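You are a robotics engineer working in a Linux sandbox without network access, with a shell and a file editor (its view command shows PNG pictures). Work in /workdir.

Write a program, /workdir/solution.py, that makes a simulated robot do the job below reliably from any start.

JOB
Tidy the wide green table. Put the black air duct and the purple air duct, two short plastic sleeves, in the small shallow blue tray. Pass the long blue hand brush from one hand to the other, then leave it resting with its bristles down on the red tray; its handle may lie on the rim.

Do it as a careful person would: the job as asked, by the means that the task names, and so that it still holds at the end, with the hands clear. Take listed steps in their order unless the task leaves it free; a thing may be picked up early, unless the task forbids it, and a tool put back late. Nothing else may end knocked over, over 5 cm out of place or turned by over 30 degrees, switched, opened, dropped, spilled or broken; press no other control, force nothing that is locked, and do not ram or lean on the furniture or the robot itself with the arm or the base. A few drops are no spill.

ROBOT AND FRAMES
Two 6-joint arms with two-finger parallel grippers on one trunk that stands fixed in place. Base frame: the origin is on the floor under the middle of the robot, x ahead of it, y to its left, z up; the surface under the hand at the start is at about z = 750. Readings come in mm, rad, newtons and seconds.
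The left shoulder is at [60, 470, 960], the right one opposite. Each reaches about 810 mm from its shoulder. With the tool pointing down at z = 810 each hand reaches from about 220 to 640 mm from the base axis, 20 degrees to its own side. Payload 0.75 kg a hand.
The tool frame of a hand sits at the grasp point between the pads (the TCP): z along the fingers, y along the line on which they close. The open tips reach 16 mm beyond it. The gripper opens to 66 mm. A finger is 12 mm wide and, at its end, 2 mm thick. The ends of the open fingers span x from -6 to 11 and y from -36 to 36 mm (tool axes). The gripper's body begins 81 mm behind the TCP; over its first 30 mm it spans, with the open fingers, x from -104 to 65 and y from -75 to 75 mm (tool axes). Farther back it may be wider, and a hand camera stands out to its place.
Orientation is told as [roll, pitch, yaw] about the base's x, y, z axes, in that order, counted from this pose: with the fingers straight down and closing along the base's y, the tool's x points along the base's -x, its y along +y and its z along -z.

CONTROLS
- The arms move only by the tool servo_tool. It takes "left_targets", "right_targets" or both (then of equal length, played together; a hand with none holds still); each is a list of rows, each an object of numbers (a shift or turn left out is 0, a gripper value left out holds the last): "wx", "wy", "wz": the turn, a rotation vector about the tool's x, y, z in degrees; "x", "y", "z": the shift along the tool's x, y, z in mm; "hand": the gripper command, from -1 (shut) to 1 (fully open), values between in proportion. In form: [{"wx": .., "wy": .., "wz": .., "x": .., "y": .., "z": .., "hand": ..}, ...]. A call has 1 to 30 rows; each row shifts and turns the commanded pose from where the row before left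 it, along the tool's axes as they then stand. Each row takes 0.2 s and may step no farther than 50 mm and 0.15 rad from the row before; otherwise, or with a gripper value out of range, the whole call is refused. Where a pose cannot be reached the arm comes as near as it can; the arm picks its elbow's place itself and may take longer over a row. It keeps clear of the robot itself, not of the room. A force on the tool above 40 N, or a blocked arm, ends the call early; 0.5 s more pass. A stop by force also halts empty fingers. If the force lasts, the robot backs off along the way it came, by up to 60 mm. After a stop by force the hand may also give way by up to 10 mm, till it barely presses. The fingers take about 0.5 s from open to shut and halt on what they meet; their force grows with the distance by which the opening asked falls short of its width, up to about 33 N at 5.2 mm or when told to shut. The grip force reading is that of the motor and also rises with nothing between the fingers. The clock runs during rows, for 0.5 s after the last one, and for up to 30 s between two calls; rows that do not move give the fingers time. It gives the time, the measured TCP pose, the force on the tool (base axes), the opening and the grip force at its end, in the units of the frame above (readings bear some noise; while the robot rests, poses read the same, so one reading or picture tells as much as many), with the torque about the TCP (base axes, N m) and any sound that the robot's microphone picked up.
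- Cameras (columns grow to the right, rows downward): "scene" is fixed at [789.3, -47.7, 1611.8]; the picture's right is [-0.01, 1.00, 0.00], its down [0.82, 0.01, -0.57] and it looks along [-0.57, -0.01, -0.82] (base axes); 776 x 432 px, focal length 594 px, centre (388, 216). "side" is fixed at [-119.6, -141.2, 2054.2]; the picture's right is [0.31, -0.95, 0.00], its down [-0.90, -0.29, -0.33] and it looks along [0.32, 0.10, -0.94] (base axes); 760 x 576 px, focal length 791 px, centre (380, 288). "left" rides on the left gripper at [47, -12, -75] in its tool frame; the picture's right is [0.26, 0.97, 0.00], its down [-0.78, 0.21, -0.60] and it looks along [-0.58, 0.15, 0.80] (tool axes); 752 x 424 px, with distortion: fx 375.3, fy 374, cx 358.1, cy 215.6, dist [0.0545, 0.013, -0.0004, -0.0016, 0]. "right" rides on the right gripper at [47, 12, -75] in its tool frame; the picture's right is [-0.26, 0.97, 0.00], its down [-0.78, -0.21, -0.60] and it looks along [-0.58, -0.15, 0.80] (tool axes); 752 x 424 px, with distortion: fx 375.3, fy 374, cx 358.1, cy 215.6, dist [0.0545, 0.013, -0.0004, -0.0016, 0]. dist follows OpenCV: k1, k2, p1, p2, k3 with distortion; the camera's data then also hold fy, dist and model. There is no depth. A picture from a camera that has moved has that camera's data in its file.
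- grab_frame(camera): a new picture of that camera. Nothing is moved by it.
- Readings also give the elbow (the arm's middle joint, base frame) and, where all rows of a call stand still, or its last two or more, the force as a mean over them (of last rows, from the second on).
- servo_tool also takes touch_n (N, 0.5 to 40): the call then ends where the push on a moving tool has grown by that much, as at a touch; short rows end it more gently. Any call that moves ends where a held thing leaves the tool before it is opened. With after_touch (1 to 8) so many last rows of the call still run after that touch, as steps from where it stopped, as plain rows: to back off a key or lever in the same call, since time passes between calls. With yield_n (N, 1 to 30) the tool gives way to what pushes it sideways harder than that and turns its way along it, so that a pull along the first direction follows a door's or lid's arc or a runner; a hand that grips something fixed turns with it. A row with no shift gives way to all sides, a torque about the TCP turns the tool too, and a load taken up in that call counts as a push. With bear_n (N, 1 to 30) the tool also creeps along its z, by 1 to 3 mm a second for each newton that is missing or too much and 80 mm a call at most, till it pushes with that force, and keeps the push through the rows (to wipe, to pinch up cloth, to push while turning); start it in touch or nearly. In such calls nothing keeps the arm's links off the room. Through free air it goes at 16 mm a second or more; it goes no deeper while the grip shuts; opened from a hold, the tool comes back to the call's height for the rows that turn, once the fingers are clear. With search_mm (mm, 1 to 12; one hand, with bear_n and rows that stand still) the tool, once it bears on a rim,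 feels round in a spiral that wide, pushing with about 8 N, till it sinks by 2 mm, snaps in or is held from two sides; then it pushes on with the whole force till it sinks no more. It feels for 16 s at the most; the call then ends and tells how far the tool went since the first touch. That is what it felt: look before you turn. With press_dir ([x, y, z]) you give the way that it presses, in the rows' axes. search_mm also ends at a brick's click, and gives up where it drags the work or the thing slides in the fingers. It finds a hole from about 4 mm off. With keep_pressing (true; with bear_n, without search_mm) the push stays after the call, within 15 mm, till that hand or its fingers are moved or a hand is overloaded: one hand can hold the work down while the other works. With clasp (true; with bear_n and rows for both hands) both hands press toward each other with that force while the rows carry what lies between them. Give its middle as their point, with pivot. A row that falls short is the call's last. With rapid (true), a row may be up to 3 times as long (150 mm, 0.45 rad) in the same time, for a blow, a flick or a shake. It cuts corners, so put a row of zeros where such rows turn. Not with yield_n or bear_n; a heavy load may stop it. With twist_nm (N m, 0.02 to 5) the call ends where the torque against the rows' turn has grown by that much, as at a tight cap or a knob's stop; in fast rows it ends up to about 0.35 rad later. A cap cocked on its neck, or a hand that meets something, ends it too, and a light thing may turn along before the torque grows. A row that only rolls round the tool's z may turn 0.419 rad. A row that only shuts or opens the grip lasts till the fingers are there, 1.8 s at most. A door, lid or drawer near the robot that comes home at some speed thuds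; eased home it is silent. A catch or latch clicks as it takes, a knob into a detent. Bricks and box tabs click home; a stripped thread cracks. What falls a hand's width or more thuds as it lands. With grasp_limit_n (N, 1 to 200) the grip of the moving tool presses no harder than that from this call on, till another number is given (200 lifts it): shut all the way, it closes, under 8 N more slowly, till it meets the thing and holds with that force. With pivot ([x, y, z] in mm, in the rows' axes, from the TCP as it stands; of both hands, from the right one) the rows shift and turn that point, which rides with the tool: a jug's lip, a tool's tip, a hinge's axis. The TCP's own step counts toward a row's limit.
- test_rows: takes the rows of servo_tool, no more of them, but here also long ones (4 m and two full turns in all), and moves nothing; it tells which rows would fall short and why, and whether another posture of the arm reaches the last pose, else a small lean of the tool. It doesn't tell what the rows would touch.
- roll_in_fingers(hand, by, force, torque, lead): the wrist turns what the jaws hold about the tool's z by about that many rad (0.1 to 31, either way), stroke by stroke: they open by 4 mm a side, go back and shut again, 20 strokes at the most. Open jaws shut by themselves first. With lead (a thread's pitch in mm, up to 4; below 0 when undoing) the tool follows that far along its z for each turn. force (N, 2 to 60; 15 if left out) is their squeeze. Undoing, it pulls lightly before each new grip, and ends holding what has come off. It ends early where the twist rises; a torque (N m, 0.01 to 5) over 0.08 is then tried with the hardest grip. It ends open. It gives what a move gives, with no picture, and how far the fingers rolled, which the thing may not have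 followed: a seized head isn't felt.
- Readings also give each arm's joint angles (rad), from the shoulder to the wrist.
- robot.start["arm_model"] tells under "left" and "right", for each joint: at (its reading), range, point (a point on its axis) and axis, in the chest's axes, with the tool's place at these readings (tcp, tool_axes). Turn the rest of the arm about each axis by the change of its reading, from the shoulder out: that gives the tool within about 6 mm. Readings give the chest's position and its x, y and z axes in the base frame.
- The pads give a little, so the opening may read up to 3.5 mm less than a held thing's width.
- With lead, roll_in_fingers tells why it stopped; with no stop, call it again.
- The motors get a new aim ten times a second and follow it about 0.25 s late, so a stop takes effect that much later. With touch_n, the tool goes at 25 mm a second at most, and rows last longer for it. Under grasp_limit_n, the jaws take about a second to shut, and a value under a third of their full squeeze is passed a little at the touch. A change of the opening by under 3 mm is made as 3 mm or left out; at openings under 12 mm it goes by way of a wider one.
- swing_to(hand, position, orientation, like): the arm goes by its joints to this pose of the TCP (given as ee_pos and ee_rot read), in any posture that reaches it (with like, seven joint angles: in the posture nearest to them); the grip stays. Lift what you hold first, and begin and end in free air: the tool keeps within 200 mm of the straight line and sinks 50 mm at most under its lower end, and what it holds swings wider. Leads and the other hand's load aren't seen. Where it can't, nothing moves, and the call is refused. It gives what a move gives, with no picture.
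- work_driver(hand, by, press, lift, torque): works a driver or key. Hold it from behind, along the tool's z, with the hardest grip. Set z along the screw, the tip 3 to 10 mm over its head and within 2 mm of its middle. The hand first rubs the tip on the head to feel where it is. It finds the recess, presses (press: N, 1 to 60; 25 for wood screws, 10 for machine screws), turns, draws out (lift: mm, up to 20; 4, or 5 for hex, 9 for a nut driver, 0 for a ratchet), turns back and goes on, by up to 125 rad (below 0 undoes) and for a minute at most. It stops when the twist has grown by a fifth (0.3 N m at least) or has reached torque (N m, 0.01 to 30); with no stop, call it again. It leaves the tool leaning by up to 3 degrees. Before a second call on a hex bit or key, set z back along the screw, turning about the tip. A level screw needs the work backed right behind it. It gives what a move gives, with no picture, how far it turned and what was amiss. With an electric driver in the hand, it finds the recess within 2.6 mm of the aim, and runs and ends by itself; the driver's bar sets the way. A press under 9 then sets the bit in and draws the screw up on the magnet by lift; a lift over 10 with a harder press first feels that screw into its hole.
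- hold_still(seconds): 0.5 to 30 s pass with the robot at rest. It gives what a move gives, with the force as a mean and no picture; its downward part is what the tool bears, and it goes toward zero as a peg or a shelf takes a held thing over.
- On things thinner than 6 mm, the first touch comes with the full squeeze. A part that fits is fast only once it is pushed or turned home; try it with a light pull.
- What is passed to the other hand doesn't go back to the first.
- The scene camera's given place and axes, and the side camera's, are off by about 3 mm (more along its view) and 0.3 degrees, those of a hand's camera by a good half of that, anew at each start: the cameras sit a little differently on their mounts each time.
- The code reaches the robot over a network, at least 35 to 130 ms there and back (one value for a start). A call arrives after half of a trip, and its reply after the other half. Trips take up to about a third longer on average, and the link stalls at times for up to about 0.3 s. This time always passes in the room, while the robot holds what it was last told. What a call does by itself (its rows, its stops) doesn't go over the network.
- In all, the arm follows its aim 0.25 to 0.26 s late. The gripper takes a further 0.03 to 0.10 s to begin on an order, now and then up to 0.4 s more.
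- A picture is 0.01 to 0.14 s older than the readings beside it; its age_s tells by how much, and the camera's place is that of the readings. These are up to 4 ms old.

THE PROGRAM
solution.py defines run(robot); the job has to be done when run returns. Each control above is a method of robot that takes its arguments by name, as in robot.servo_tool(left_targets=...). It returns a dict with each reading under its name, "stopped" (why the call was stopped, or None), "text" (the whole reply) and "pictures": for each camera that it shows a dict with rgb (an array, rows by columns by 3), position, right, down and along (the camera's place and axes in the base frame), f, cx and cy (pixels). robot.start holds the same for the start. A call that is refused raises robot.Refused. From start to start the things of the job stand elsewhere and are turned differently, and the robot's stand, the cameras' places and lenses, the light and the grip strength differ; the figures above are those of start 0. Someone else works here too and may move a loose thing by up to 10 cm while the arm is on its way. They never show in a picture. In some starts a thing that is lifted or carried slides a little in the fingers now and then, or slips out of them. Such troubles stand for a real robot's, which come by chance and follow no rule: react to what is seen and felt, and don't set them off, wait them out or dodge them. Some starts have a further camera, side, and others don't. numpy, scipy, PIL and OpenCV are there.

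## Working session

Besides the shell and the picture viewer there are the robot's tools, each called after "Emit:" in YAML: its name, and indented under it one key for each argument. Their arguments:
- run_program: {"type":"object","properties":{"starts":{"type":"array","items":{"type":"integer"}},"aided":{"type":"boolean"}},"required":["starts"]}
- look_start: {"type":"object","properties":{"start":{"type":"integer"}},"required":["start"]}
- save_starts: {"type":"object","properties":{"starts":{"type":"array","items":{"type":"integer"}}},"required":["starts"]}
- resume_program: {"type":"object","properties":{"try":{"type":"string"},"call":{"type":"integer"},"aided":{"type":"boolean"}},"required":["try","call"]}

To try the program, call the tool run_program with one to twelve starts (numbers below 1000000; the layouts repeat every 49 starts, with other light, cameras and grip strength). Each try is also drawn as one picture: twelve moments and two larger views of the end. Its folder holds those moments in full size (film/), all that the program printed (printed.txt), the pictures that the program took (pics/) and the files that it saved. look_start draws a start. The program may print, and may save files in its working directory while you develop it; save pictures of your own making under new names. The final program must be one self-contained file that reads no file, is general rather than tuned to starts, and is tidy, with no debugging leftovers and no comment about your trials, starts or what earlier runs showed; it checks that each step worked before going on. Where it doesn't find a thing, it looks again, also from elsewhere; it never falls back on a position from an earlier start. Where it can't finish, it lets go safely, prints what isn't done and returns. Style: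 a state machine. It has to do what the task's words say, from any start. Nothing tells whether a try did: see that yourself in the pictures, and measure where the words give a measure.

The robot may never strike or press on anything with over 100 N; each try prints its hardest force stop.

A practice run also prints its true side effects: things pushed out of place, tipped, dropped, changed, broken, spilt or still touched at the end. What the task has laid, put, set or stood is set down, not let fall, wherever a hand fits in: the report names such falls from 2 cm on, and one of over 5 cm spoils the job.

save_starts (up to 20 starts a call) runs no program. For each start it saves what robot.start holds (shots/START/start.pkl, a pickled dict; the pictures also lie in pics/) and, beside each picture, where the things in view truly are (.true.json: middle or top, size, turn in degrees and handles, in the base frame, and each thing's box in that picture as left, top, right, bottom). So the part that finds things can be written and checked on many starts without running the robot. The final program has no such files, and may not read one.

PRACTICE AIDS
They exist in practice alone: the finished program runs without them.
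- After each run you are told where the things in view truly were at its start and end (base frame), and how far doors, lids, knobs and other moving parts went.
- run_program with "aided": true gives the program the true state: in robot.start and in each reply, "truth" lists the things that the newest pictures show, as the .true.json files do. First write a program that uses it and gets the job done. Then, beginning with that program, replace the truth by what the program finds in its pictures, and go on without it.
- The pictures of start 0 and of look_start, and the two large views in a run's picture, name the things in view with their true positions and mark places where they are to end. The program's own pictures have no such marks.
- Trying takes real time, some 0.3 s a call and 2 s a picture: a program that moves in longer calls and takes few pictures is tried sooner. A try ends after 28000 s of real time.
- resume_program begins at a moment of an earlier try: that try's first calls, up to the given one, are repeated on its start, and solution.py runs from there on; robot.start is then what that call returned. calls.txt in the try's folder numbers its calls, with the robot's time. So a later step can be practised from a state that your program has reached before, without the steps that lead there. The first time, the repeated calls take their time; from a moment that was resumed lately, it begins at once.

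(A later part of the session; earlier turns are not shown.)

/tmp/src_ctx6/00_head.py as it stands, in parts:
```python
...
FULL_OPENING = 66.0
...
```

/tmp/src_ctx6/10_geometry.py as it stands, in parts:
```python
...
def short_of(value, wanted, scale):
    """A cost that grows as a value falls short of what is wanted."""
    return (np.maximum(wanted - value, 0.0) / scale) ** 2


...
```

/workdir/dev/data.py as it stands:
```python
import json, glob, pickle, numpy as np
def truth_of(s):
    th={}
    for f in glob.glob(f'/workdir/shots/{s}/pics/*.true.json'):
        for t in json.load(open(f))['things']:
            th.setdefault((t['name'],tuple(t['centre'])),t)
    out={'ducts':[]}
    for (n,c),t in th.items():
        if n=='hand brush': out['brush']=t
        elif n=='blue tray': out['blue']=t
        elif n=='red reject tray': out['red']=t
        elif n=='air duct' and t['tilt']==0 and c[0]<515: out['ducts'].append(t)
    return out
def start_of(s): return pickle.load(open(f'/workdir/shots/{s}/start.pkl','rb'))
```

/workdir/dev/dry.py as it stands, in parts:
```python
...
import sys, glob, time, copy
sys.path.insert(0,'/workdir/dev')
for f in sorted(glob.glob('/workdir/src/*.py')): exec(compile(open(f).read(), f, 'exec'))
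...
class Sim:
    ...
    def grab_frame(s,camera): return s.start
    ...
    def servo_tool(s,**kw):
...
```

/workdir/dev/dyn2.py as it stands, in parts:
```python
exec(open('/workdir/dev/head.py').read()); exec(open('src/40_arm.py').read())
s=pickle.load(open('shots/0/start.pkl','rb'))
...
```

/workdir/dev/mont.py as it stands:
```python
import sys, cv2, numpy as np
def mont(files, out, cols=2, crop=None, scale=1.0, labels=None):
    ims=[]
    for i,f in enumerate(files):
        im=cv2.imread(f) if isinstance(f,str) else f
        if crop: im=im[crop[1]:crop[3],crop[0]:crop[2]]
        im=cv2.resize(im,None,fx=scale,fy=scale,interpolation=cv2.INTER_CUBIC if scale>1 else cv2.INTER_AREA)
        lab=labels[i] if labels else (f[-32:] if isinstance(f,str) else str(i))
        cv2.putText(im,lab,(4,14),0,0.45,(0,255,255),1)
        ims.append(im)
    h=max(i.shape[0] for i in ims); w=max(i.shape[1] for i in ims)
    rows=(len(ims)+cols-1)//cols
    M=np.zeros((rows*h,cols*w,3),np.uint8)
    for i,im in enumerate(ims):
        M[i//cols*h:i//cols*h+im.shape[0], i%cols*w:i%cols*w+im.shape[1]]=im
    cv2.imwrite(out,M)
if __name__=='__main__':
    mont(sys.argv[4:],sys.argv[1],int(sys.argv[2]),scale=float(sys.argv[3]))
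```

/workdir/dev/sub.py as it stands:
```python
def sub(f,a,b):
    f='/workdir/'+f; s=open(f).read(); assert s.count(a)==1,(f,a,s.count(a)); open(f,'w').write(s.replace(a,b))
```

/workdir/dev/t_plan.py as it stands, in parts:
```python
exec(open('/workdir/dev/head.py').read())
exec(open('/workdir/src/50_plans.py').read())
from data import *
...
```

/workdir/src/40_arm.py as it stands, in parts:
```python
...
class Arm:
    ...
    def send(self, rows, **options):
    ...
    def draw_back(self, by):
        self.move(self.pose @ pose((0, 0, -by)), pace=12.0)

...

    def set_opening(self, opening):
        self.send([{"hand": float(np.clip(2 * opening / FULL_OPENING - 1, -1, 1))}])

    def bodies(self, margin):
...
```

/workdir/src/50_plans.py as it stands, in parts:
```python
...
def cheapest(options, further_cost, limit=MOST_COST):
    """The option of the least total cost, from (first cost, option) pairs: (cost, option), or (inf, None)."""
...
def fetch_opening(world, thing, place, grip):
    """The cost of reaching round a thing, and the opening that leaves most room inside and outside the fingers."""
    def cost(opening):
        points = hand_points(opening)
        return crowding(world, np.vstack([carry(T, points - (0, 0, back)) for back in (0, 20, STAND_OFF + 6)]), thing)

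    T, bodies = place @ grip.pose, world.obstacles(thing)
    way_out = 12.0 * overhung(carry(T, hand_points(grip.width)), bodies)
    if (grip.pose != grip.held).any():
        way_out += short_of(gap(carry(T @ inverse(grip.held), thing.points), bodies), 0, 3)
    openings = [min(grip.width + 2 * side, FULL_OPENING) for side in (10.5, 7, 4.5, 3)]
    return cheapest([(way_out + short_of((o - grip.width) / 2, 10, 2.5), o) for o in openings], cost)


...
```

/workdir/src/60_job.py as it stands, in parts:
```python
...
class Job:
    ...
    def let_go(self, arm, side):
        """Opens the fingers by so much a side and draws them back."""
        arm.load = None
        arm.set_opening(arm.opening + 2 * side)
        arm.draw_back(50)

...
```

```bash
cd /workdir; grep -A12 "== pull" runs/030_start3127/log.txt | cut -c1-220; ls runs/030_start3127 | grep sc_; f=$(ls runs/030_start3127/sc_* | sed 's/sc_/dbg_/'); python3 dev/mont.py /tmp/m.png 3 0.6 $f
```

```text
[ 70  91.9] == pull brush left 114r0Nr12 open 21.6 65.9
[ 73  97.3] watch 28 17 [207,50,821] open 21.6 F  brue[3,-4,-4]p1r12(p-1t13) yaw 91.2 ('[199,-60,789]', None, '[204,26,811]')
[ 76  99.7] watch 29 17 [206,129,824] open 21.6 F  brue[5,-5,-1]p0r12(p0t13) yaw 91.2 ('[196,20,790]', None, '[202,105,814]')
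[ 79 100.7] watch 30 17 [205,140,825] open 21.6 F  brue[5,-5,-1]p0r12(p1t13) yaw 91.5 ('[196,31,790]', None, '[202,115,815]')
[ 82 102.9] watch 31 7 [240,138,826] open 21.6 F  brue[3,-5,-1]p0r-0(p1t1) yaw 82.8 ('[223,30,791]', None, '[236,113,816]')
[ 85 103.9] watch 32 1 [239,137,825] open 21.6 F  brue[3,-4,-0]p-0r-0(p1t1) yaw 82.9 ('[223,28,790]', None, '[235,112,815]')
[ 88 104.9] watch 33 1 [239,137,825] open 35.6 F  brue[5,-5,1]p-0r-0(p0t0) yaw 83.3 ('[222,28,789]', None, '[234,112,813]')
[ 91 106.7] watch 34 5 [241,137,875] open 35.6 F  brue[6,-4,51]p-0r-0(p0t0) yaw 83.2 ('[222,28,789]', None, '[234,112,813]')
Traceback (most recent call last):
  File "solution.py", line 2151, in run
    try: _run(Logged(robot))
         ~~~~^^^^^^^^^^^^^^^
  File "solution.py", line 2077, in run
sc_028.jpg
sc_029.jpg
sc_030.jpg
sc_031.jpg
sc_032.jpg
sc_033.jpg
sc_034.jpg
```

View /tmp/m.png

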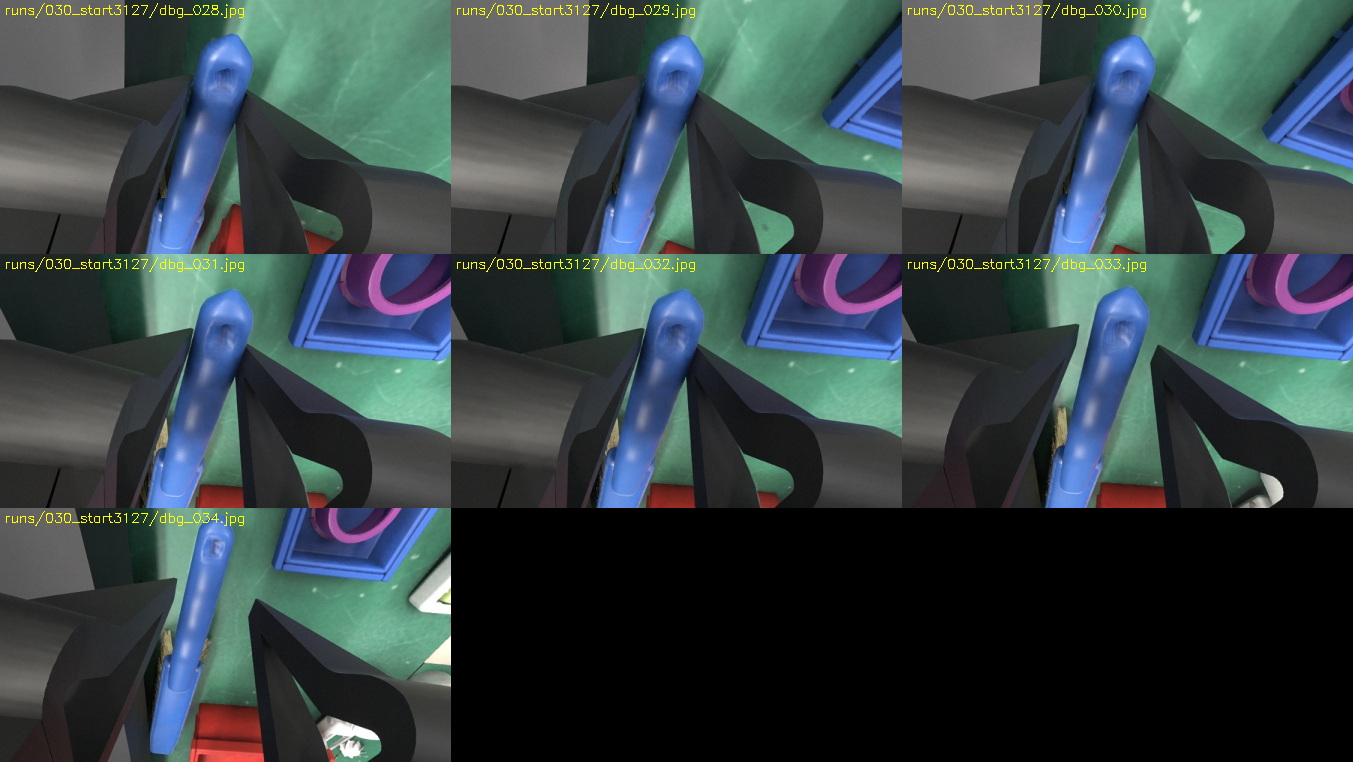

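```bash
cd /workdir; cat > solution.py <<'EOF'
import cv2, numpy as np
def run(robot):
    s = robot.start
    print(s['left_ee_pos'], s['left_ee_rot'], s['left_grip_width'], s['left_ft_force'])
    for cam in ('left', 'scene', 'side'):
        r = robot.grab_frame(camera=cam)
        cv2.imwrite(f'v_{cam}.jpg', r['pictures'][cam]['rgb'][:, :, ::-1])
    tr = r['truth']; tr = tr['things'] if isinstance(tr, dict) else tr
    for t in tr:
        if t['name'] in ('hand brush', 'red reject tray'): print({k: t[k] for k in ('name', 'centre', 'yaw', 'tilt', 'foot_top_z')})
EOF
```

```text
(no output)
```

Emit:
resume_program:
  try: "029_start3127"
  call: 93
  aided: true

```text
start 3127: the program ran to its end; ended at 136 s after 3 calls; force stops 0; side effects: brush is still touched; picture: runs/031_start3127/film.png
truly, at the start (base frame, mm): air duct middle [216.0, 78.0, 763.0], turned -71.0 degrees; blue tray middle [335.0, 211.0, 764.0], turned 89.0 degrees; air duct middle [361.0, 73.0, 763.0], turned 67.0 degrees; hand brush middle [210.0, -139.0, 789.0], turned -90.0 degrees; red reject tray middle [325.0, -200.0, 785.0], turned -90.0 degrees; fan power button middle [426.0, 195.0, 773.0], slid to -0.0 (shut 0.0, open 2.0); battery cell middle [445.0, 147.0, 768.0], turned -90.0 degrees; cell spring middle [445.0, 113.0, 763.0], slid to 1.3 (shut 0.0, open 3.0); fan housing middle [445.0, 190.0, 774.0], turned -90.0 degrees; motor lead middle [474.0, 261.0, 789.0]; air duct middle [520.0, 150.0, 763.0], turned -90.0 degrees; fan power button middle [420.0, -65.0, 773.0], slid to -0.0 (shut 0.0, open 2.0); trim ring middle [450.0, -308.0, 816.0], turned -90.0 degrees; impeller middle [522.0, 255.0, 789.0], turned -90.0 degrees; fan housing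 middle [439.0, -70.0, 774.0], turned -95.0 degrees; motor shaft middle [522.0, -5.0, 780.0], turned to 0.0 degrees (shut 0.0, open 360.0)
truly, at the end (base frame, mm): air duct middle [336.0, 242.0, 767.0], turned -60.0 degrees; blue tray middle [335.0, 210.0, 764.0], turned 90.0 degrees; air duct middle [335.0, 179.0, 767.0], turned 83.0 degrees; hand brush middle [194.0, 31.0, 791.0], turned -91.0 degrees; red reject tray middle [325.0, -200.0, 785.0], turned -90.0 degrees; trim ring middle [450.0, -308.0, 816.0], turned -90.0 degrees; handle cover middle [450.0, -397.0, 781.0], turned -90.0 degrees; fan power button middle [431.0, -356.0, 773.0], slid to -0.0 (shut 0.0, open 2.0); air duct middle [450.0, -306.0, 799.0], turned -90.0 degrees; impeller middle [450.0, -306.0, 797.0], turned -90.0 degrees; hand fan middle [450.0, -361.0, 774.0], turned -90.0 degrees; battery cell middle [445.0, 147.0, 768.0], turned -90.0 degrees; fan housing middle [445.0, 190.0, 774.0], turned -90.0 degrees; motor core middle [450.0, -303.0, 772.0], turned -90.0 degrees; trim ring middle [545.0, -308.0, 816.0], turned -90.0 degrees; fan power button middle [525.0, -356.0, 773.0], slid to -0.0 (shut 0.0, open 2.0)
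truly, parts that move: fan power button slides from 0 (shut) to 2 (open) mm: -0 at the start, -0 to -0 on the way, -0 at the end; cell spring slides from 0 (shut) to 3 (open) mm: 1.3 at the start, -0 to 1.3 on the way, 1.3 at the end; motor shaft turns from 0 (shut) to 360 (open) degrees: 0 at the start, 0 to 0 on the way, 0 at the end
[200.1, 137.6, 828.8] [-0.251, -0.033, -1.511] 21.6 [7.6, -14.1, -9.1]
{'name': 'hand brush', 'centre': [194.0, 31.0, 791.0], 'yaw': -91.0, 'tilt': 14, 'foot_top_z': [747.0, 835.0]}
{'name': 'red reject tray', 'centre': [325.0, -200.0, 785.0], 'yaw': -90.0, 'tilt': 0, 'foot_top_z': [750.0, 820.0]}
```

Emit:
resume_program:
  try: "029_start3127"
  call: 95
  aided: true

```text
start 3127: the program ran to its end; ended at 139 s after 3 calls; force stops 0; side effects: brush is still touched; picture: runs/032_start3127/film.png
truly, at the start (base frame, mm): air duct middle [216.0, 78.0, 763.0], turned -71.0 degrees; blue tray middle [335.0, 211.0, 764.0], turned 89.0 degrees; air duct middle [361.0, 73.0, 763.0], turned 67.0 degrees; hand brush middle [210.0, -139.0, 789.0], turned -90.0 degrees; red reject tray middle [325.0, -200.0, 785.0], turned -90.0 degrees; fan power button middle [426.0, 195.0, 773.0], slid to -0.0 (shut 0.0, open 2.0); battery cell middle [445.0, 147.0, 768.0], turned -90.0 degrees; cell spring middle [445.0, 113.0, 763.0], slid to 1.3 (shut 0.0, open 3.0); fan housing middle [445.0, 190.0, 774.0], turned -90.0 degrees; motor lead middle [474.0, 261.0, 789.0]; air duct middle [520.0, 150.0, 763.0], turned -90.0 degrees; fan power button middle [420.0, -65.0, 773.0], slid to -0.0 (shut 0.0, open 2.0); trim ring middle [450.0, -308.0, 816.0], turned -90.0 degrees; impeller middle [522.0, 255.0, 789.0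], turned -90.0 degrees; fan housing middle [439.0, -70.0, 774.0], turned -95.0 degrees; motor shaft middle [522.0, -5.0, 780.0], turned to 0.0 degrees (shut 0.0, open 360.0)
truly, at the end (base frame, mm): air duct middle [336.0, 242.0, 767.0], turned -60.0 degrees; blue tray middle [335.0, 210.0, 764.0], turned 90.0 degrees; air duct middle [335.0, 179.0, 767.0], turned 83.0 degrees; hand brush middle [223.0, 29.0, 790.0], turned -98.0 degrees; red reject tray middle [325.0, -200.0, 785.0], turned -90.0 degrees; battery cell middle [445.0, 147.0, 768.0], turned -90.0 degrees; fan housing middle [445.0, 190.0, 774.0], turned -90.0 degrees; trim ring middle [450.0, -308.0, 816.0], turned -90.0 degrees; handle cover middle [450.0, -397.0, 781.0], turned -90.0 degrees; fan power button middle [431.0, -356.0, 773.0], slid to -0.0 (shut 0.0, open 2.0); air duct middle [450.0, -306.0, 799.0], turned -90.0 degrees; impeller middle [450.0, -306.0, 797.0], turned -90.0 degrees; hand fan middle [450.0, -361.0, 774.0], turned -90.0 degrees; motor core middle [450.0, -303.0, 772.0], turned -90.0 degrees; trim ring middle [545.0, -308.0, 816.0], turned -90.0 degrees; fan power button middle [525.0, -356.0, 773.0], slid to -0.0 (shut 0.0, open 2.0)
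truly, parts that move: fan power button slides from 0 (shut) to 2 (open) mm: -0 at the start, -0 to -0 on the way, -0 at the end; cell spring slides from 0 (shut) to 3 (open) mm: 1.3 at the start, 1.3 to 1.3 on the way, 1.3 at the end; motor shaft turns from 0 (shut) to 360 (open) degrees: 0 at the start, 0 to 0 on the way, 0 at the end
[235.8, 135.3, 828.2] [-0.021, -0.049, -1.656] 21.6 [-1.4, -0.4, 4.9]
{'name': 'hand brush', 'centre': [223.0, 29.0, 790.0], 'yaw': -98.0, 'tilt': 1, 'foot_top_z': [750.0, 831.0]}
{'name': 'red reject tray', 'centre': [325.0, -200.0, 785.0], 'yaw': -90.0, 'tilt': 0, 'foot_top_z': [750.0, 820.0]}
```

Emit:
resume_program:
  try: "029_start3127"
  call: 96
  aided: true

```text
start 3127: the program ran to its end; ended at 140 s after 3 calls; force stops 0; side effects: none; picture: runs/033_start3127/film.png
truly, at the start (base frame, mm): air duct middle [216.0, 78.0, 763.0], turned -71.0 degrees; blue tray middle [335.0, 211.0, 764.0], turned 89.0 degrees; air duct middle [361.0, 73.0, 763.0], turned 67.0 degrees; hand brush middle [210.0, -139.0, 789.0], turned -90.0 degrees; red reject tray middle [325.0, -200.0, 785.0], turned -90.0 degrees; fan power button middle [426.0, 195.0, 773.0], slid to -0.0 (shut 0.0, open 2.0); battery cell middle [445.0, 147.0, 768.0], turned -90.0 degrees; cell spring middle [445.0, 113.0, 763.0], slid to 1.3 (shut 0.0, open 3.0); fan housing middle [445.0, 190.0, 774.0], turned -90.0 degrees; motor lead middle [474.0, 261.0, 789.0]; air duct middle [520.0, 150.0, 763.0], turned -90.0 degrees; fan power button middle [420.0, -65.0, 773.0], slid to -0.0 (shut 0.0, open 2.0); trim ring middle [450.0, -308.0, 816.0], turned -90.0 degrees; impeller middle [522.0, 255.0, 789.0], turned -90.0 degrees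; fan housing middle [439.0, -70.0, 774.0], turned -95.0 degrees; motor shaft middle [522.0, -5.0, 780.0], turned to 0.0 degrees (shut 0.0, open 360.0)
truly, at the end (base frame, mm): air duct middle [337.0, 242.0, 767.0], turned -60.0 degrees; blue tray middle [336.0, 211.0, 764.0], turned 90.0 degrees; air duct middle [336.0, 179.0, 767.0], turned 83.0 degrees; hand brush middle [238.0, 32.0, 768.0], turned -95.0 degrees; red reject tray middle [331.0, -201.0, 785.0], turned -92.0 degrees; battery cell middle [445.0, 147.0, 768.0], turned -90.0 degrees; fan housing middle [445.0, 190.0, 774.0], turned -90.0 degrees; trim ring middle [450.0, -308.0, 816.0], turned -90.0 degrees; handle cover middle [450.0, -397.0, 781.0], turned -90.0 degrees; fan power button middle [431.0, -356.0, 773.0], slid to -0.0 (shut 0.0, open 2.0); air duct middle [450.0, -306.0, 799.0], turned -90.0 degrees; impeller middle [450.0, -306.0, 797.0], turned -90.0 degrees; hand fan middle [450.0, -361.0, 774.0], turned -90.0 degrees; motor core middle [450.0, -303.0, 772.0], turned -90.0 degrees; fan power button middle [420.0, -65.0, 773.0], slid to -0.0 (shut 0.0, open 2.0); trim ring middle [545.0, -308.0, 816.0], turned -90.0 degrees
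truly, parts that move: fan power button slides from 0 (shut) to 2 (open) mm: -0 at the start, -0 to -0 on the way, -0 at the end; cell spring slides from 0 (shut) to 3 (open) mm: 1.3 at the start, 1.3 to 1.3 on the way, 1.3 at the end; motor shaft turns from 0 (shut) to 360 (open) degrees: 0 at the start, 0 to 0 on the way, 0 at the end
[237.0, 136.5, 827.2] [-0.022, -0.049, -1.653] 35.6 [-1.5, 1.2, 3.9]
{'name': 'hand brush', 'centre': [238.0, 32.0, 768.0], 'yaw': -95.0, 'tilt': 90, 'foot_top_z': [750.0, 786.0]}
{'name': 'red reject tray', 'centre': [331.0, -201.0, 785.0], 'yaw': -92.0, 'tilt': 0, 'foot_top_z': [750.0, 820.0]}
```

```bash
cd /workdir; python3 dev/mont.py /tmp/m.png 3 0.6 runs/032_start3127/v_left.jpg runs/032_start3127/v_scene.jpg runs/032_start3127/v_side.jpg runs/033_start3127/v_left.jpg runs/033_start3127/v_scene.jpg runs/033_start3127/v_side.jpg
```

```text
(no output)
```

View /tmp/m.png

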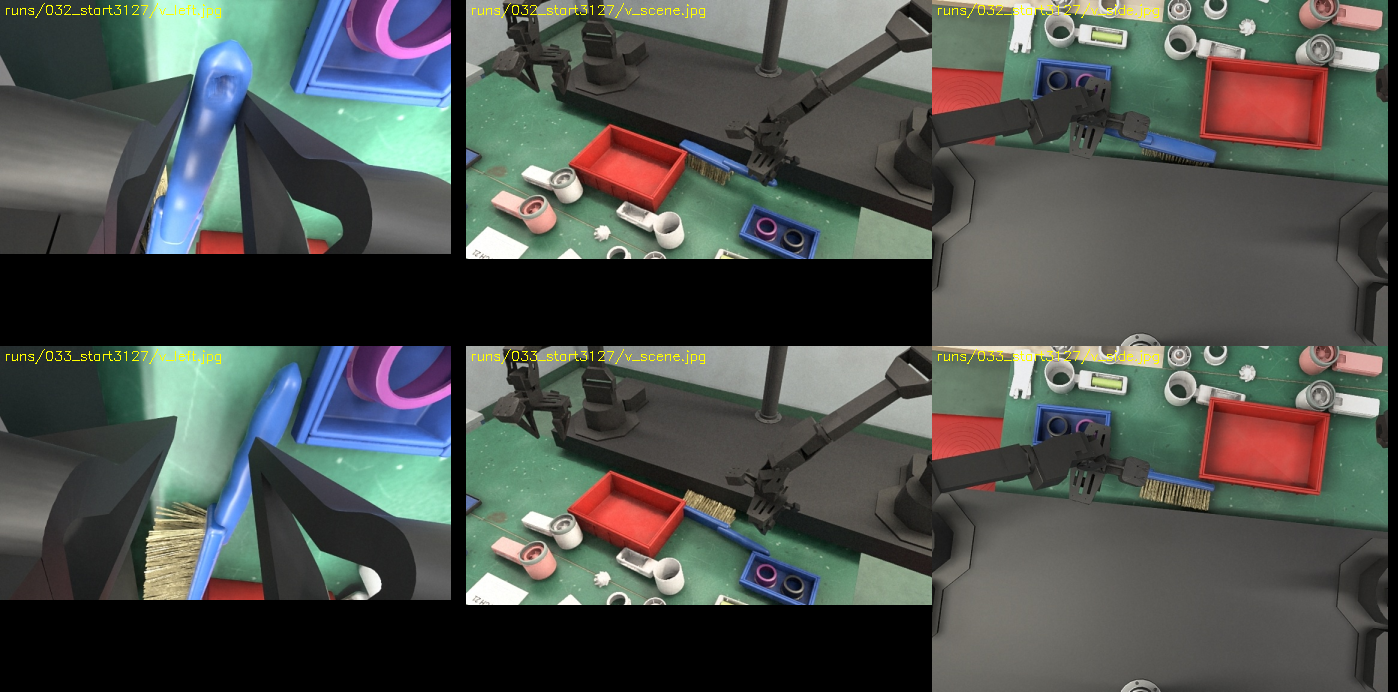

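```bash
cd /workdir; python3 - <<'EOF'
import cv2, numpy as np
def crop(p, x0,y0,x1,y1, s): return cv2.resize(cv2.imread(p)[y0:y1,x0:x1], None, fx=s, fy=s, interpolation=cv2.INTER_CUBIC)
a=crop('runs/032_start3127/v_scene.jpg',340,220,490,320,4.5)
b=crop('runs/030_start3127/sc_032.jpg',340,220,490,320,4.5)
c=crop('runs/030_start3127/sc_034.jpg',340,220,490,320,4.5)
d=crop('runs/031_start3127/v_scene.jpg',340,220,490,320,4.5)
cv2.imwrite('/tmp/m.png', np.vstack([np.hstack([a,b]),np.hstack([d,c])]))
EOF
```

```text
(no output)
```

View /tmp/m.png

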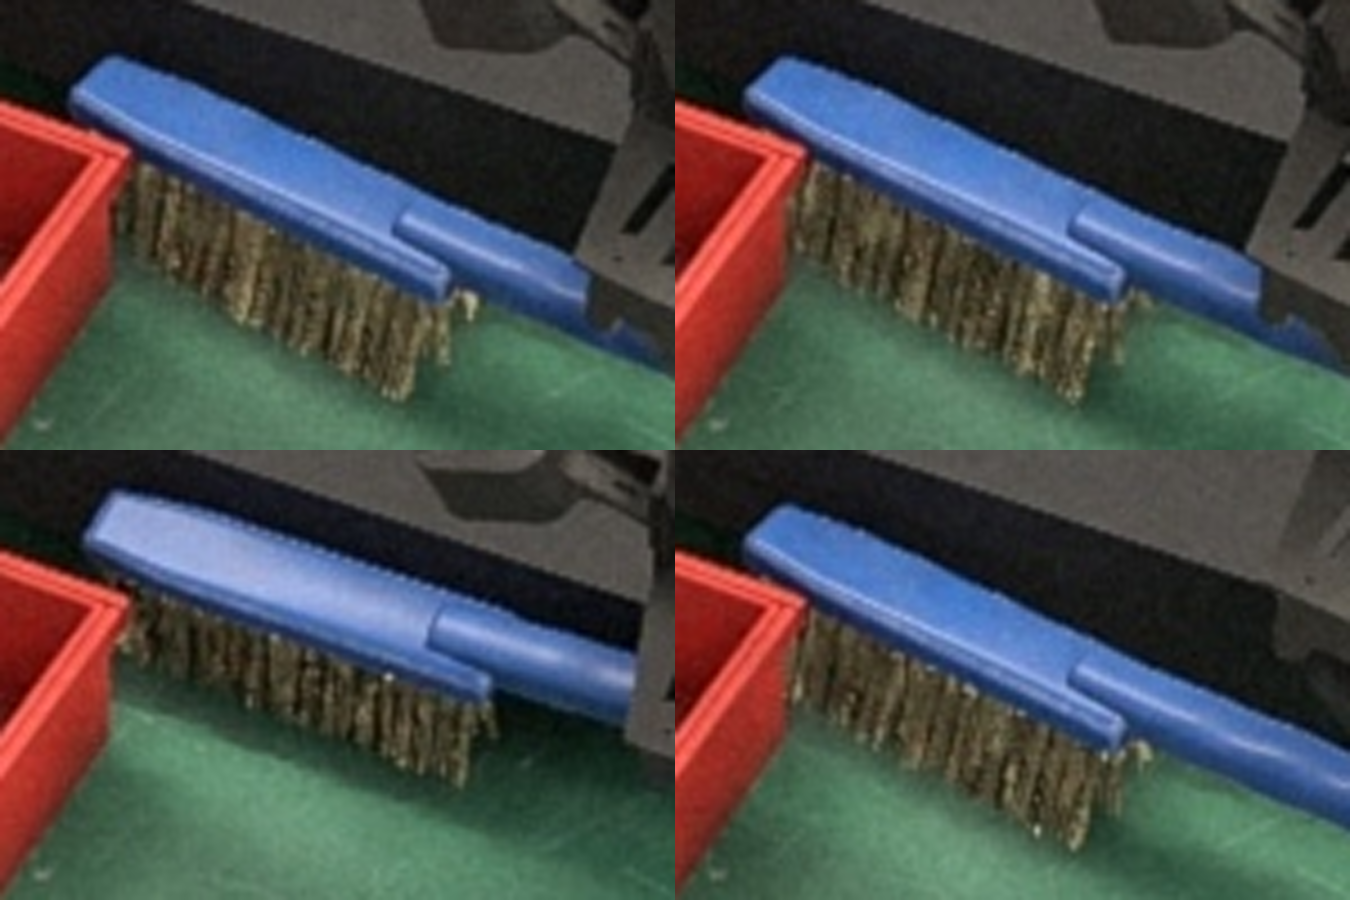

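```bash
cd /workdir; cat > solution.py <<'EOF'
import cv2, numpy as np
def run(robot):
    def show(tag, r):
        tr = r['truth']; tr = tr['things'] if isinstance(tr, dict) else tr
        print(tag, r['time_s'], r['left_ee_pos'], r['left_grip_width'], r['left_finger_force'], [(t['centre'], t['yaw'], t['tilt'], t['foot_top_z']) for t in tr if t['name'] == 'hand brush'])
    show('start', robot.start)
    for k, o in enumerate((19, 22, 25, 28, 31, 35.6)):
        r = robot.servo_tool(left_targets=[{'hand': 2 * o / 66 - 1}])
        show(o, r)
        r = robot.grab_frame(camera='left')
        cv2.imwrite(f'v_{k}.jpg', r['pictures']['left']['rgb'][:, :, ::-1])
EOF
```

```text
(no output)
```

Emit:
resume_program:
  try: "029_start3127"
  call: 95
  aided: true

```text
start 3127: the program ran to its end; ended at 146 s after 12 calls; force stops 0; side effects: brush is still touched; picture: runs/034_start3127/film.png
truly, at the start (base frame, mm): air duct middle [216.0, 78.0, 763.0], turned -71.0 degrees; blue tray middle [335.0, 211.0, 764.0], turned 89.0 degrees; air duct middle [361.0, 73.0, 763.0], turned 67.0 degrees; hand brush middle [210.0, -139.0, 789.0], turned -90.0 degrees; red reject tray middle [325.0, -200.0, 785.0], turned -90.0 degrees; fan power button middle [426.0, 195.0, 773.0], slid to -0.0 (shut 0.0, open 2.0); battery cell middle [445.0, 147.0, 768.0], turned -90.0 degrees; cell spring middle [445.0, 113.0, 763.0], slid to 1.3 (shut 0.0, open 3.0); fan housing middle [445.0, 190.0, 774.0], turned -90.0 degrees; motor lead middle [474.0, 261.0, 789.0]; air duct middle [520.0, 150.0, 763.0], turned -90.0 degrees; fan power button middle [420.0, -65.0, 773.0], slid to -0.0 (shut 0.0, open 2.0); trim ring middle [450.0, -308.0, 816.0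], turned -90.0 degrees; impeller middle [522.0, 255.0, 789.0], turned -90.0 degrees; fan housing middle [439.0, -70.0, 774.0], turned -95.0 degrees; motor shaft middle [522.0, -5.0, 780.0], turned to 0.0 degrees (shut 0.0, open 360.0)
truly, at the end (base frame, mm): air duct middle [336.0, 242.0, 767.0], turned -60.0 degrees; blue tray middle [335.0, 210.0, 764.0], turned 90.0 degrees; air duct middle [335.0, 179.0, 767.0], turned 83.0 degrees; hand brush middle [217.0, 31.0, 789.0], turned -100.0 degrees; red reject tray middle [325.0, -200.0, 785.0], turned -90.0 degrees; battery cell middle [445.0, 147.0, 768.0], turned -90.0 degrees; fan housing middle [445.0, 190.0, 774.0], turned -90.0 degrees; trim ring middle [450.0, -308.0, 816.0], turned -90.0 degrees; handle cover middle [450.0, -397.0, 781.0], turned -90.0 degrees; fan power button middle [431.0, -356.0, 773.0], slid to -0.0 (shut 0.0, open 2.0); air duct middle [450.0, -306.0, 799.0], turned -90.0 degrees; impeller middle [450.0, -306.0, 797.0], turned -90.0 degrees; hand fan middle [450.0, -361.0, 774.0], turned -90.0 degrees; motor core middle [450.0, -303.0, 772.0], turned -90.0 degrees; fan power button middle [420.0, -65.0, 773.0], slid to -0.0 (shut 0.0, open 2.0); trim ring middle [545.0, -308.0, 816.0], turned -90.0 degrees
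truly, parts that move: fan power button slides from 0 (shut) to 2 (open) mm: -0 at the start, -0 to -0 on the way, -0 at the end; cell spring slides from 0 (shut) to 3 (open) mm: 1.3 at the start, 1.3 to 1.3 on the way, 1.3 at the end; motor shaft turns from 0 (shut) to 360 (open) degrees: 0 at the start, 0 to 0 on the way, 0 at the end
start 138.9 [235.8, 135.3, 828.2] 21.6 32.9 [([222.0, 28.0, 791.0], -98.0, 1, [750.0, 831.0])]
19 140.2 [236.4, 136.2, 827.0] 22.0 14.1 [([222.0, 29.0, 790.0], -99.0, 1, [750.0, 830.0])]
22 141.7 [236.9, 136.5, 826.5] 22.3 2.3 [([218.0, 30.0, 789.0], -101.0, 1, [750.0, 828.0])]
25 143.1 [236.5, 137.4, 826.3] 25.6 0.1 [([217.0, 31.0, 789.0], -100.0, 0, [750.0, 828.0])]
28 144.5 [236.5, 137.5, 826.1] 28.4 0.1 [([217.0, 31.0, 789.0], -100.0, 0, [750.0, 828.0])]
31 145.4 [236.6, 137.6, 826.0] 31.3 0.1 [([217.0, 31.0, 789.0], -100.0, 0, [750.0, 828.0])]
35.6 146.3 [236.6, 137.7, 825.8] 35.3 0.0 [([217.0, 31.0, 789.0], -100.0, 0, [750.0, 828.0])]
```

```bash
cd /workdir; grep -n "def short_of" -A4 src/10_geometry.py; cat > /tmp/p14.py <<'EOF'
import sys; sys.path.insert(0, '/workdir/dev')
from sub import sub
sub('src/40_arm.py', '''    def set_opening(self, opening):
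        self.send([{"hand": float(np.clip(2 * opening / FULL_OPENING - 1, -1, 1))}])
''', '''    def set_opening(self, *openings):
        self.send([{"hand": float(np.clip(2 * opening / FULL_OPENING - 1, -1, 1))} for opening in openings])

    def ease_open(self, by):
        """Opens the fingers bit by bit, so that a thing under strain settles instead of springing away."""
        self.set_opening(*(self.opening + np.repeat((-2.5, 0.6, 3.7), 3)), self.opening + by)
''')
sub('src/60_job.py', '''        arm.set_opening(arm.opening + 2 * side)
        arm.draw_back(50)''', '''        arm.ease_open(2 * side)
        arm.draw_back(50)''')
sub('src/50_plans.py', '''    openings = [min(grip.width + 2 * side, FULL_OPENING) for side in (10.5, 7, 4.5, 3)]
    return cheapest([(way_out + short_of((o - grip.width) / 2, 10, 2.5), o) for o in openings], cost)''',
'''    sides = (10.5, 8.5, 6.5) if thing.name == "brush" else (10.5, 7, 4.5, 3)   # a touch would tip the brush over
    openings = [min(grip.width + 2 * side, FULL_OPENING) for side in sides]
    return cheapest([(way_out + short_of((o - grip.width) / 2, 10, 2.5), o) for o in openings], cost)''')
EOF
python3 /tmp/p14.py; python3 build.py /tmp/cfg2.py dev/dumpstate.py; export OMP_NUM_THREADS=1 OPENBLAS_NUM_THREADS=1; sed -n 1,200p dev/dry.py
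```

```text
71:def short_of(value, wanted, scale):
72-    """A cost that grows as a value falls short of what is wanted."""
73-    return (np.maximum(wanted - value, 0.0) / scale) ** 2
74-
75-
2203 lines dev
"""kinematic dry run: perfect eyes, no friction; reports the least true clearances. usage: dry.py seeds [-v]"""
import sys, glob, time, copy
sys.path.insert(0,'/workdir/dev')
for f in sorted(glob.glob('/workdir/src/*.py')): exec(compile(open(f).read(), f, 'exec'))
from data import *
V='-v' in sys.argv
def I(v): return '[' + ','.join(f'{x:.0f}' for x in v) + ']'
def desc(g):
    if g is None: return 'None'
    z=g.pose[:3,2]
    if not g.end: return f"l{np.degrees(np.arccos(-z[2])):.0f}"
    fl='F' if g.pose[0,0]*(1 if g.end=='front' else -1)>0 else 'N'
    return f"{g.pose[0,3]:.0f}{g.end[0]}{np.degrees(np.arcsin(abs(z[0]))):.0f}{fl}"+(f"r{np.degrees(np.arctan2(z[1],-z[2])):.0f}" if abs(z[1])>.01 else '')
for n in 'debug debug_seek debug_miss'.split(): setattr(World,n,lambda *a:None)
Arm.debug_lag=lambda *a:None
World.debug_plans=lambda s,p: V and print('  plans',[f"{a.side}:{c:.1f} {desc(g)}" for c,g,a in p])
World.debug_route=lambda s,a,r: V and print(f'  route {a.side} room {r[0]:.0f}',I(r[1][:3,3]),I(r[3][:3,3]))
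World.debug_clear=lambda s,a,w,h: S.seq.append('CLEAR'+I(w*h))
def dstate(s,job,st):
    S.state=st.__name__
    if S.state!='choose': S.seq.append(S.state[:4]+(f'({job.arm.side[0]}{desc(job.grip)})' if S.state in('present','lay','shift','pull') else ''))
    if V: print('==',S.state,job.thing.name,job.arm and job.arm.side,desc(job.grip))
    if S.move and S.state==S.move[1] and job.thing.name==S.move[2]: S.someone(S.move[0]); S.move=None
World.debug_state=dstate
class Sim:
    class Refused(Exception): pass
    def __init__(s, layout, rng):
        s.start=start_of(layout); s.rng=rng; s.seq=[]; s.state=''; s.move=None; s.worst={}; s.rows=0
        s.reply={k:v for k,v in s.start.items() if k!='pictures'}
    def grab_frame(s,camera): return s.start
    def hold_still(s,seconds): return s.reply
    def someone(s,name):
        w=s.w; t=w.things[name]
        for _ in range(200):
            T=nudged(t.pose,np.r_[heading(s.rng.uniform(0,7))*s.rng.uniform(35,100),0,0,s.rng.uniform(-.3,.3)])
            p=carry(T,t.points)
            inner=[o for o in w.resting() if t.size and not o.size and t.inset(carry(o.pose,o.middle))>0]
            bodies=[(b,o.pose,0) for o in w.resting() if o is not t and o not in inner for b in o.shape.solids]+[(PLATFORM,np.eye(4),0)]
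            hands=[b for a in w.arms.values() for b in a.bodies(0)]
            if gap(p,bodies+hands)>3 and w.clutter_gap(p)>3 and p[p[:,2]<TABLE_Z+5,0].min()>s.edge and T[1,3]<420:
                w.relocate(t,T); s.seq.append(f'<{name}{I(T[:2,3])}>'); return
    def servo_tool(s,**kw):
        side='left' if 'left_targets' in kw else 'right'; arm=s.w.arms[side]; T=tool_pose(s.reply,side); q=arm.q
        for r in kw[side+'_targets']:
            s.rows+=1
            if 'hand' in r:
                o=(r['hand']+1)*FULL_OPENING/2
                s.reply[side+'_grip_width']=o if o>1 else s.job.grip.width; continue
            step=np.array([r[k] for k in 'x y z wx wy wz'.split()]); assert np.linalg.norm(step[:3])<=50 and np.linalg.norm(step[3:])<=8.6
            n=max(1,int(max(np.linalg.norm(step[:3]),3*np.linalg.norm(step[3:]))/10))
            for k in range(1,n+1):
                P=T@pose(step[:3]*k/n,turn(np.radians(step[3:])*k/n)); s.check(arm,P)
            T=P; q=arm.link.solve(T,q)
            s.low('spare',arm.link.spare(T)-10); s.low('play',arm.link.play(q)*200)
        s.reply[side+'_ee_pos']=T[:3,3]; s.reply[side+'_ee_rot']=Rotation.from_matrix(T[:3,:3]@TOOL_DOWN).as_euler('xyz')
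        Q=np.zeros(7); Q[arm.link.used]=q; s.reply[side+'_joint angles']=Q
        return s.reply
    def low(s,key,v):
        key=f'{s.state[:4]}:{key}'
        if v<s.worst.get(key,99): s.worst[key]=v
    def check(s,arm,T):
        w=s.w; hand=carry(T,hand_points(arm.opening)); other=w.other(arm)
        load=carry(T@arm.grip,arm.load.points) if arm.load else None
        for t in w.resting():
            b=[(x,t.pose,0) for x in t.obstacle]
            if not (t is s.job.thing and s.state in('pick','stow','lay','shift','pull')): s.low('hand-'+t.name[:5],gap(hand,b))
            if load is not None and not (t is s.job.trays[arm.load] and s.state in('stow','lay')): s.low('load-'+t.name[:5],gap(load,b)+2)
        pts=hand if load is None else np.vstack([hand,load])
        s.low('platform',gap(pts,[(PLATFORM,np.eye(4),0)])); s.low('clutter',w.clutter_gap(pts)+3)
        s.low('other',gap(hand if other.load else pts,other.bodies(0))); s.low('table',hand[:,2].min()-TABLE_Z+2)
        if other.load and s.state!='take_over': s.low('otherload',gap(hand,[(x,other.pose@other.grip,0) for x in other.load.obstacle]))
def perfect(w):
    def look(arm,target=None,anew=False):
        for a in w.arms.values():
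            if a.load: a.load.pose=a.pose@a.grip
        return True
    w.look=look; w.survey=lambda *a,**k: look(None)
def dry(seed,setup=None):
    global S
    rng=np.random.default_rng(seed); layout=seed%49
    S=Sim(layout,rng); job=S.job=Job(S); w=S.w=job.world
    for a in w.arms.values(): a.lag_up=a.lag_up*0; a.lag_down=a.lag_down*0
    import os
    f=f'/tmp/dry_{layout}.pkl'
    if not os.path.exists(f):
        w.survey(list(w.things.values())); pickle.dump(({n:t.pose for n,t in w.things.items()},w.white,w.clutter_away),open(f,'wb'))
    poses,w.white,w.clutter_away=pickle.load(open(f,'rb'))
    for n,T in poses.items(): w.things[n].pose=T
    perfect(w)
    for t in w.things.values(): S.__dict__.setdefault('orig',{})[t.name]=t.pose
    S.edge=min(carry(t.pose,t.points[t.points[:,2]<5])[:,0].min() for t in w.things.values())-12
    if seed>=49:
        S.move=[('black duct','approach','black duct'),('purple duct','approach','purple duct'),('black duct','approach','black duct'),('purple duct','approach','purple duct'),('brush','approach','brush'),('brush','approach','brush'),
                ('red tray','approach','brush'),('blue tray','stow','black duct'),('blue tray','approach','purple duct'),('red tray','lay','brush')][rng.integers(10)]
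    if setup: setup(S)
    import io,contextlib
    t0=time.time(); out=io.StringIO()
    with contextlib.redirect_stdout(sys.stdout if V else out): job.run()
    bad={k:round(v) for k,v in S.worst.items() if v<(-2.5 if k[-5:] in ('red t','blue ') else 2)}
    seq=' '.join(S.seq).replace('appr pick stow veri','D').replace('surv insp ','').replace(' veri chec','')
    ok=len(job.done)==3
    if bad or not ok or 'shif' in seq or '-a' in sys.argv: print(seed,f'L{layout}','ok' if ok else 'FAIL',f'{time.time()-t0:.0f}s',seq,bad,flush=True)
if __name__=='__main__':
    for seed in eval(sys.argv[1]):
        try: dry(seed)
        except Exception:
            import traceback; print(seed,'CRASH',traceback.format_exc()[-600:],flush=True)
```

```bash
cd /workdir; export OMP_NUM_THREADS=1 OPENBLAS_NUM_THREADS=1; (timeout 560 python3 dev/dry.py "range(0,49,2)" > /tmp/dryA.txt 2>&1 &) ; timeout 560 python3 dev/dry.py "range(1,49,2)" > /tmp/dryB.txt 2>&1; sleep 15; cat /tmp/dryA.txt /tmp/dryB.txt | cut -c1-260
```

```text
32 L32 ok 87s D D appr pick CLEAR[22,0,45] shif(r41r30Nr-26) appr pick pres(r-56f0F) take lay(l55r43N) {}
38 L38 ok 42s D D appr pick shif(r-15r11N) appr pick pres(l-76f50N) take lay(r-14r22F) {}
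```

```bash
cd /workdir; export OMP_NUM_THREADS=1 OPENBLAS_NUM_THREADS=1; pgrep -f dry.py; (timeout 560 python3 dev/dry.py "[40,42,44,46,48,34,36]" -a > /tmp/dryA.txt 2>&1 &) ; timeout 560 python3 dev/dry.py "[39,41,43,45,47,35,37]" -a > /tmp/dryB.txt 2>&1; sleep 30; cat /tmp/dryA.txt /tmp/dryB.txt | cut -c1-260
```

```text
7546
7549
40 L40 ok 32s D D appr pick pull(l114r0Nr12) appr pick CLEAR[0,0,60] pres(l41r30Nr15) take lay(r-56f30F) {'pick:platform': 1}
42 L42 ok 10s D D appr pick pres(l-97f40F) take lay(r-14r22F) {}
44 L44 ok 11s D D appr pick pres(r-56f10F) take lay(l55r43N) {}
46 L46 ok 12s D D appr pick pres(l6r22F) take lay(r-77f40F) {}
48 L48 ok 9s D D appr pick pres(l49r38N) take lay(r-56f20F) {}
34 L34 ok 15s D D appr pick pres(l55r43Nr15) take lay(r-56f10F) {}
36 L36 ok 14s D D appr pick pres(r6r11F) take lay(l-97f40F) {}
39 L39 ok 7s D D appr pick pres(l55r43N) take lay(r-56f10F) {}
41 L41 ok 20s D D appr pick pres(l58r43Nr62) take lay(r-55f10N) {}
43 L43 ok 18s D D appr pick pres(l6r22F) take lay(r-77f40F) {}
45 L45 ok 18s D D appr pick pres(l41r30Nr-26) take lay(r-56f30F) {}
47 L47 ok 16s D D appr pick pres(r6r11F) take lay(l-97f40F) {}
35 L35 ok 17s D D appr pick pres(l49r38Nr15) take lay(r-56f20F) {}
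37 L37 ok 15s D D appr pick pres(r-14r11F) take lay(l-97f40F) {}
```

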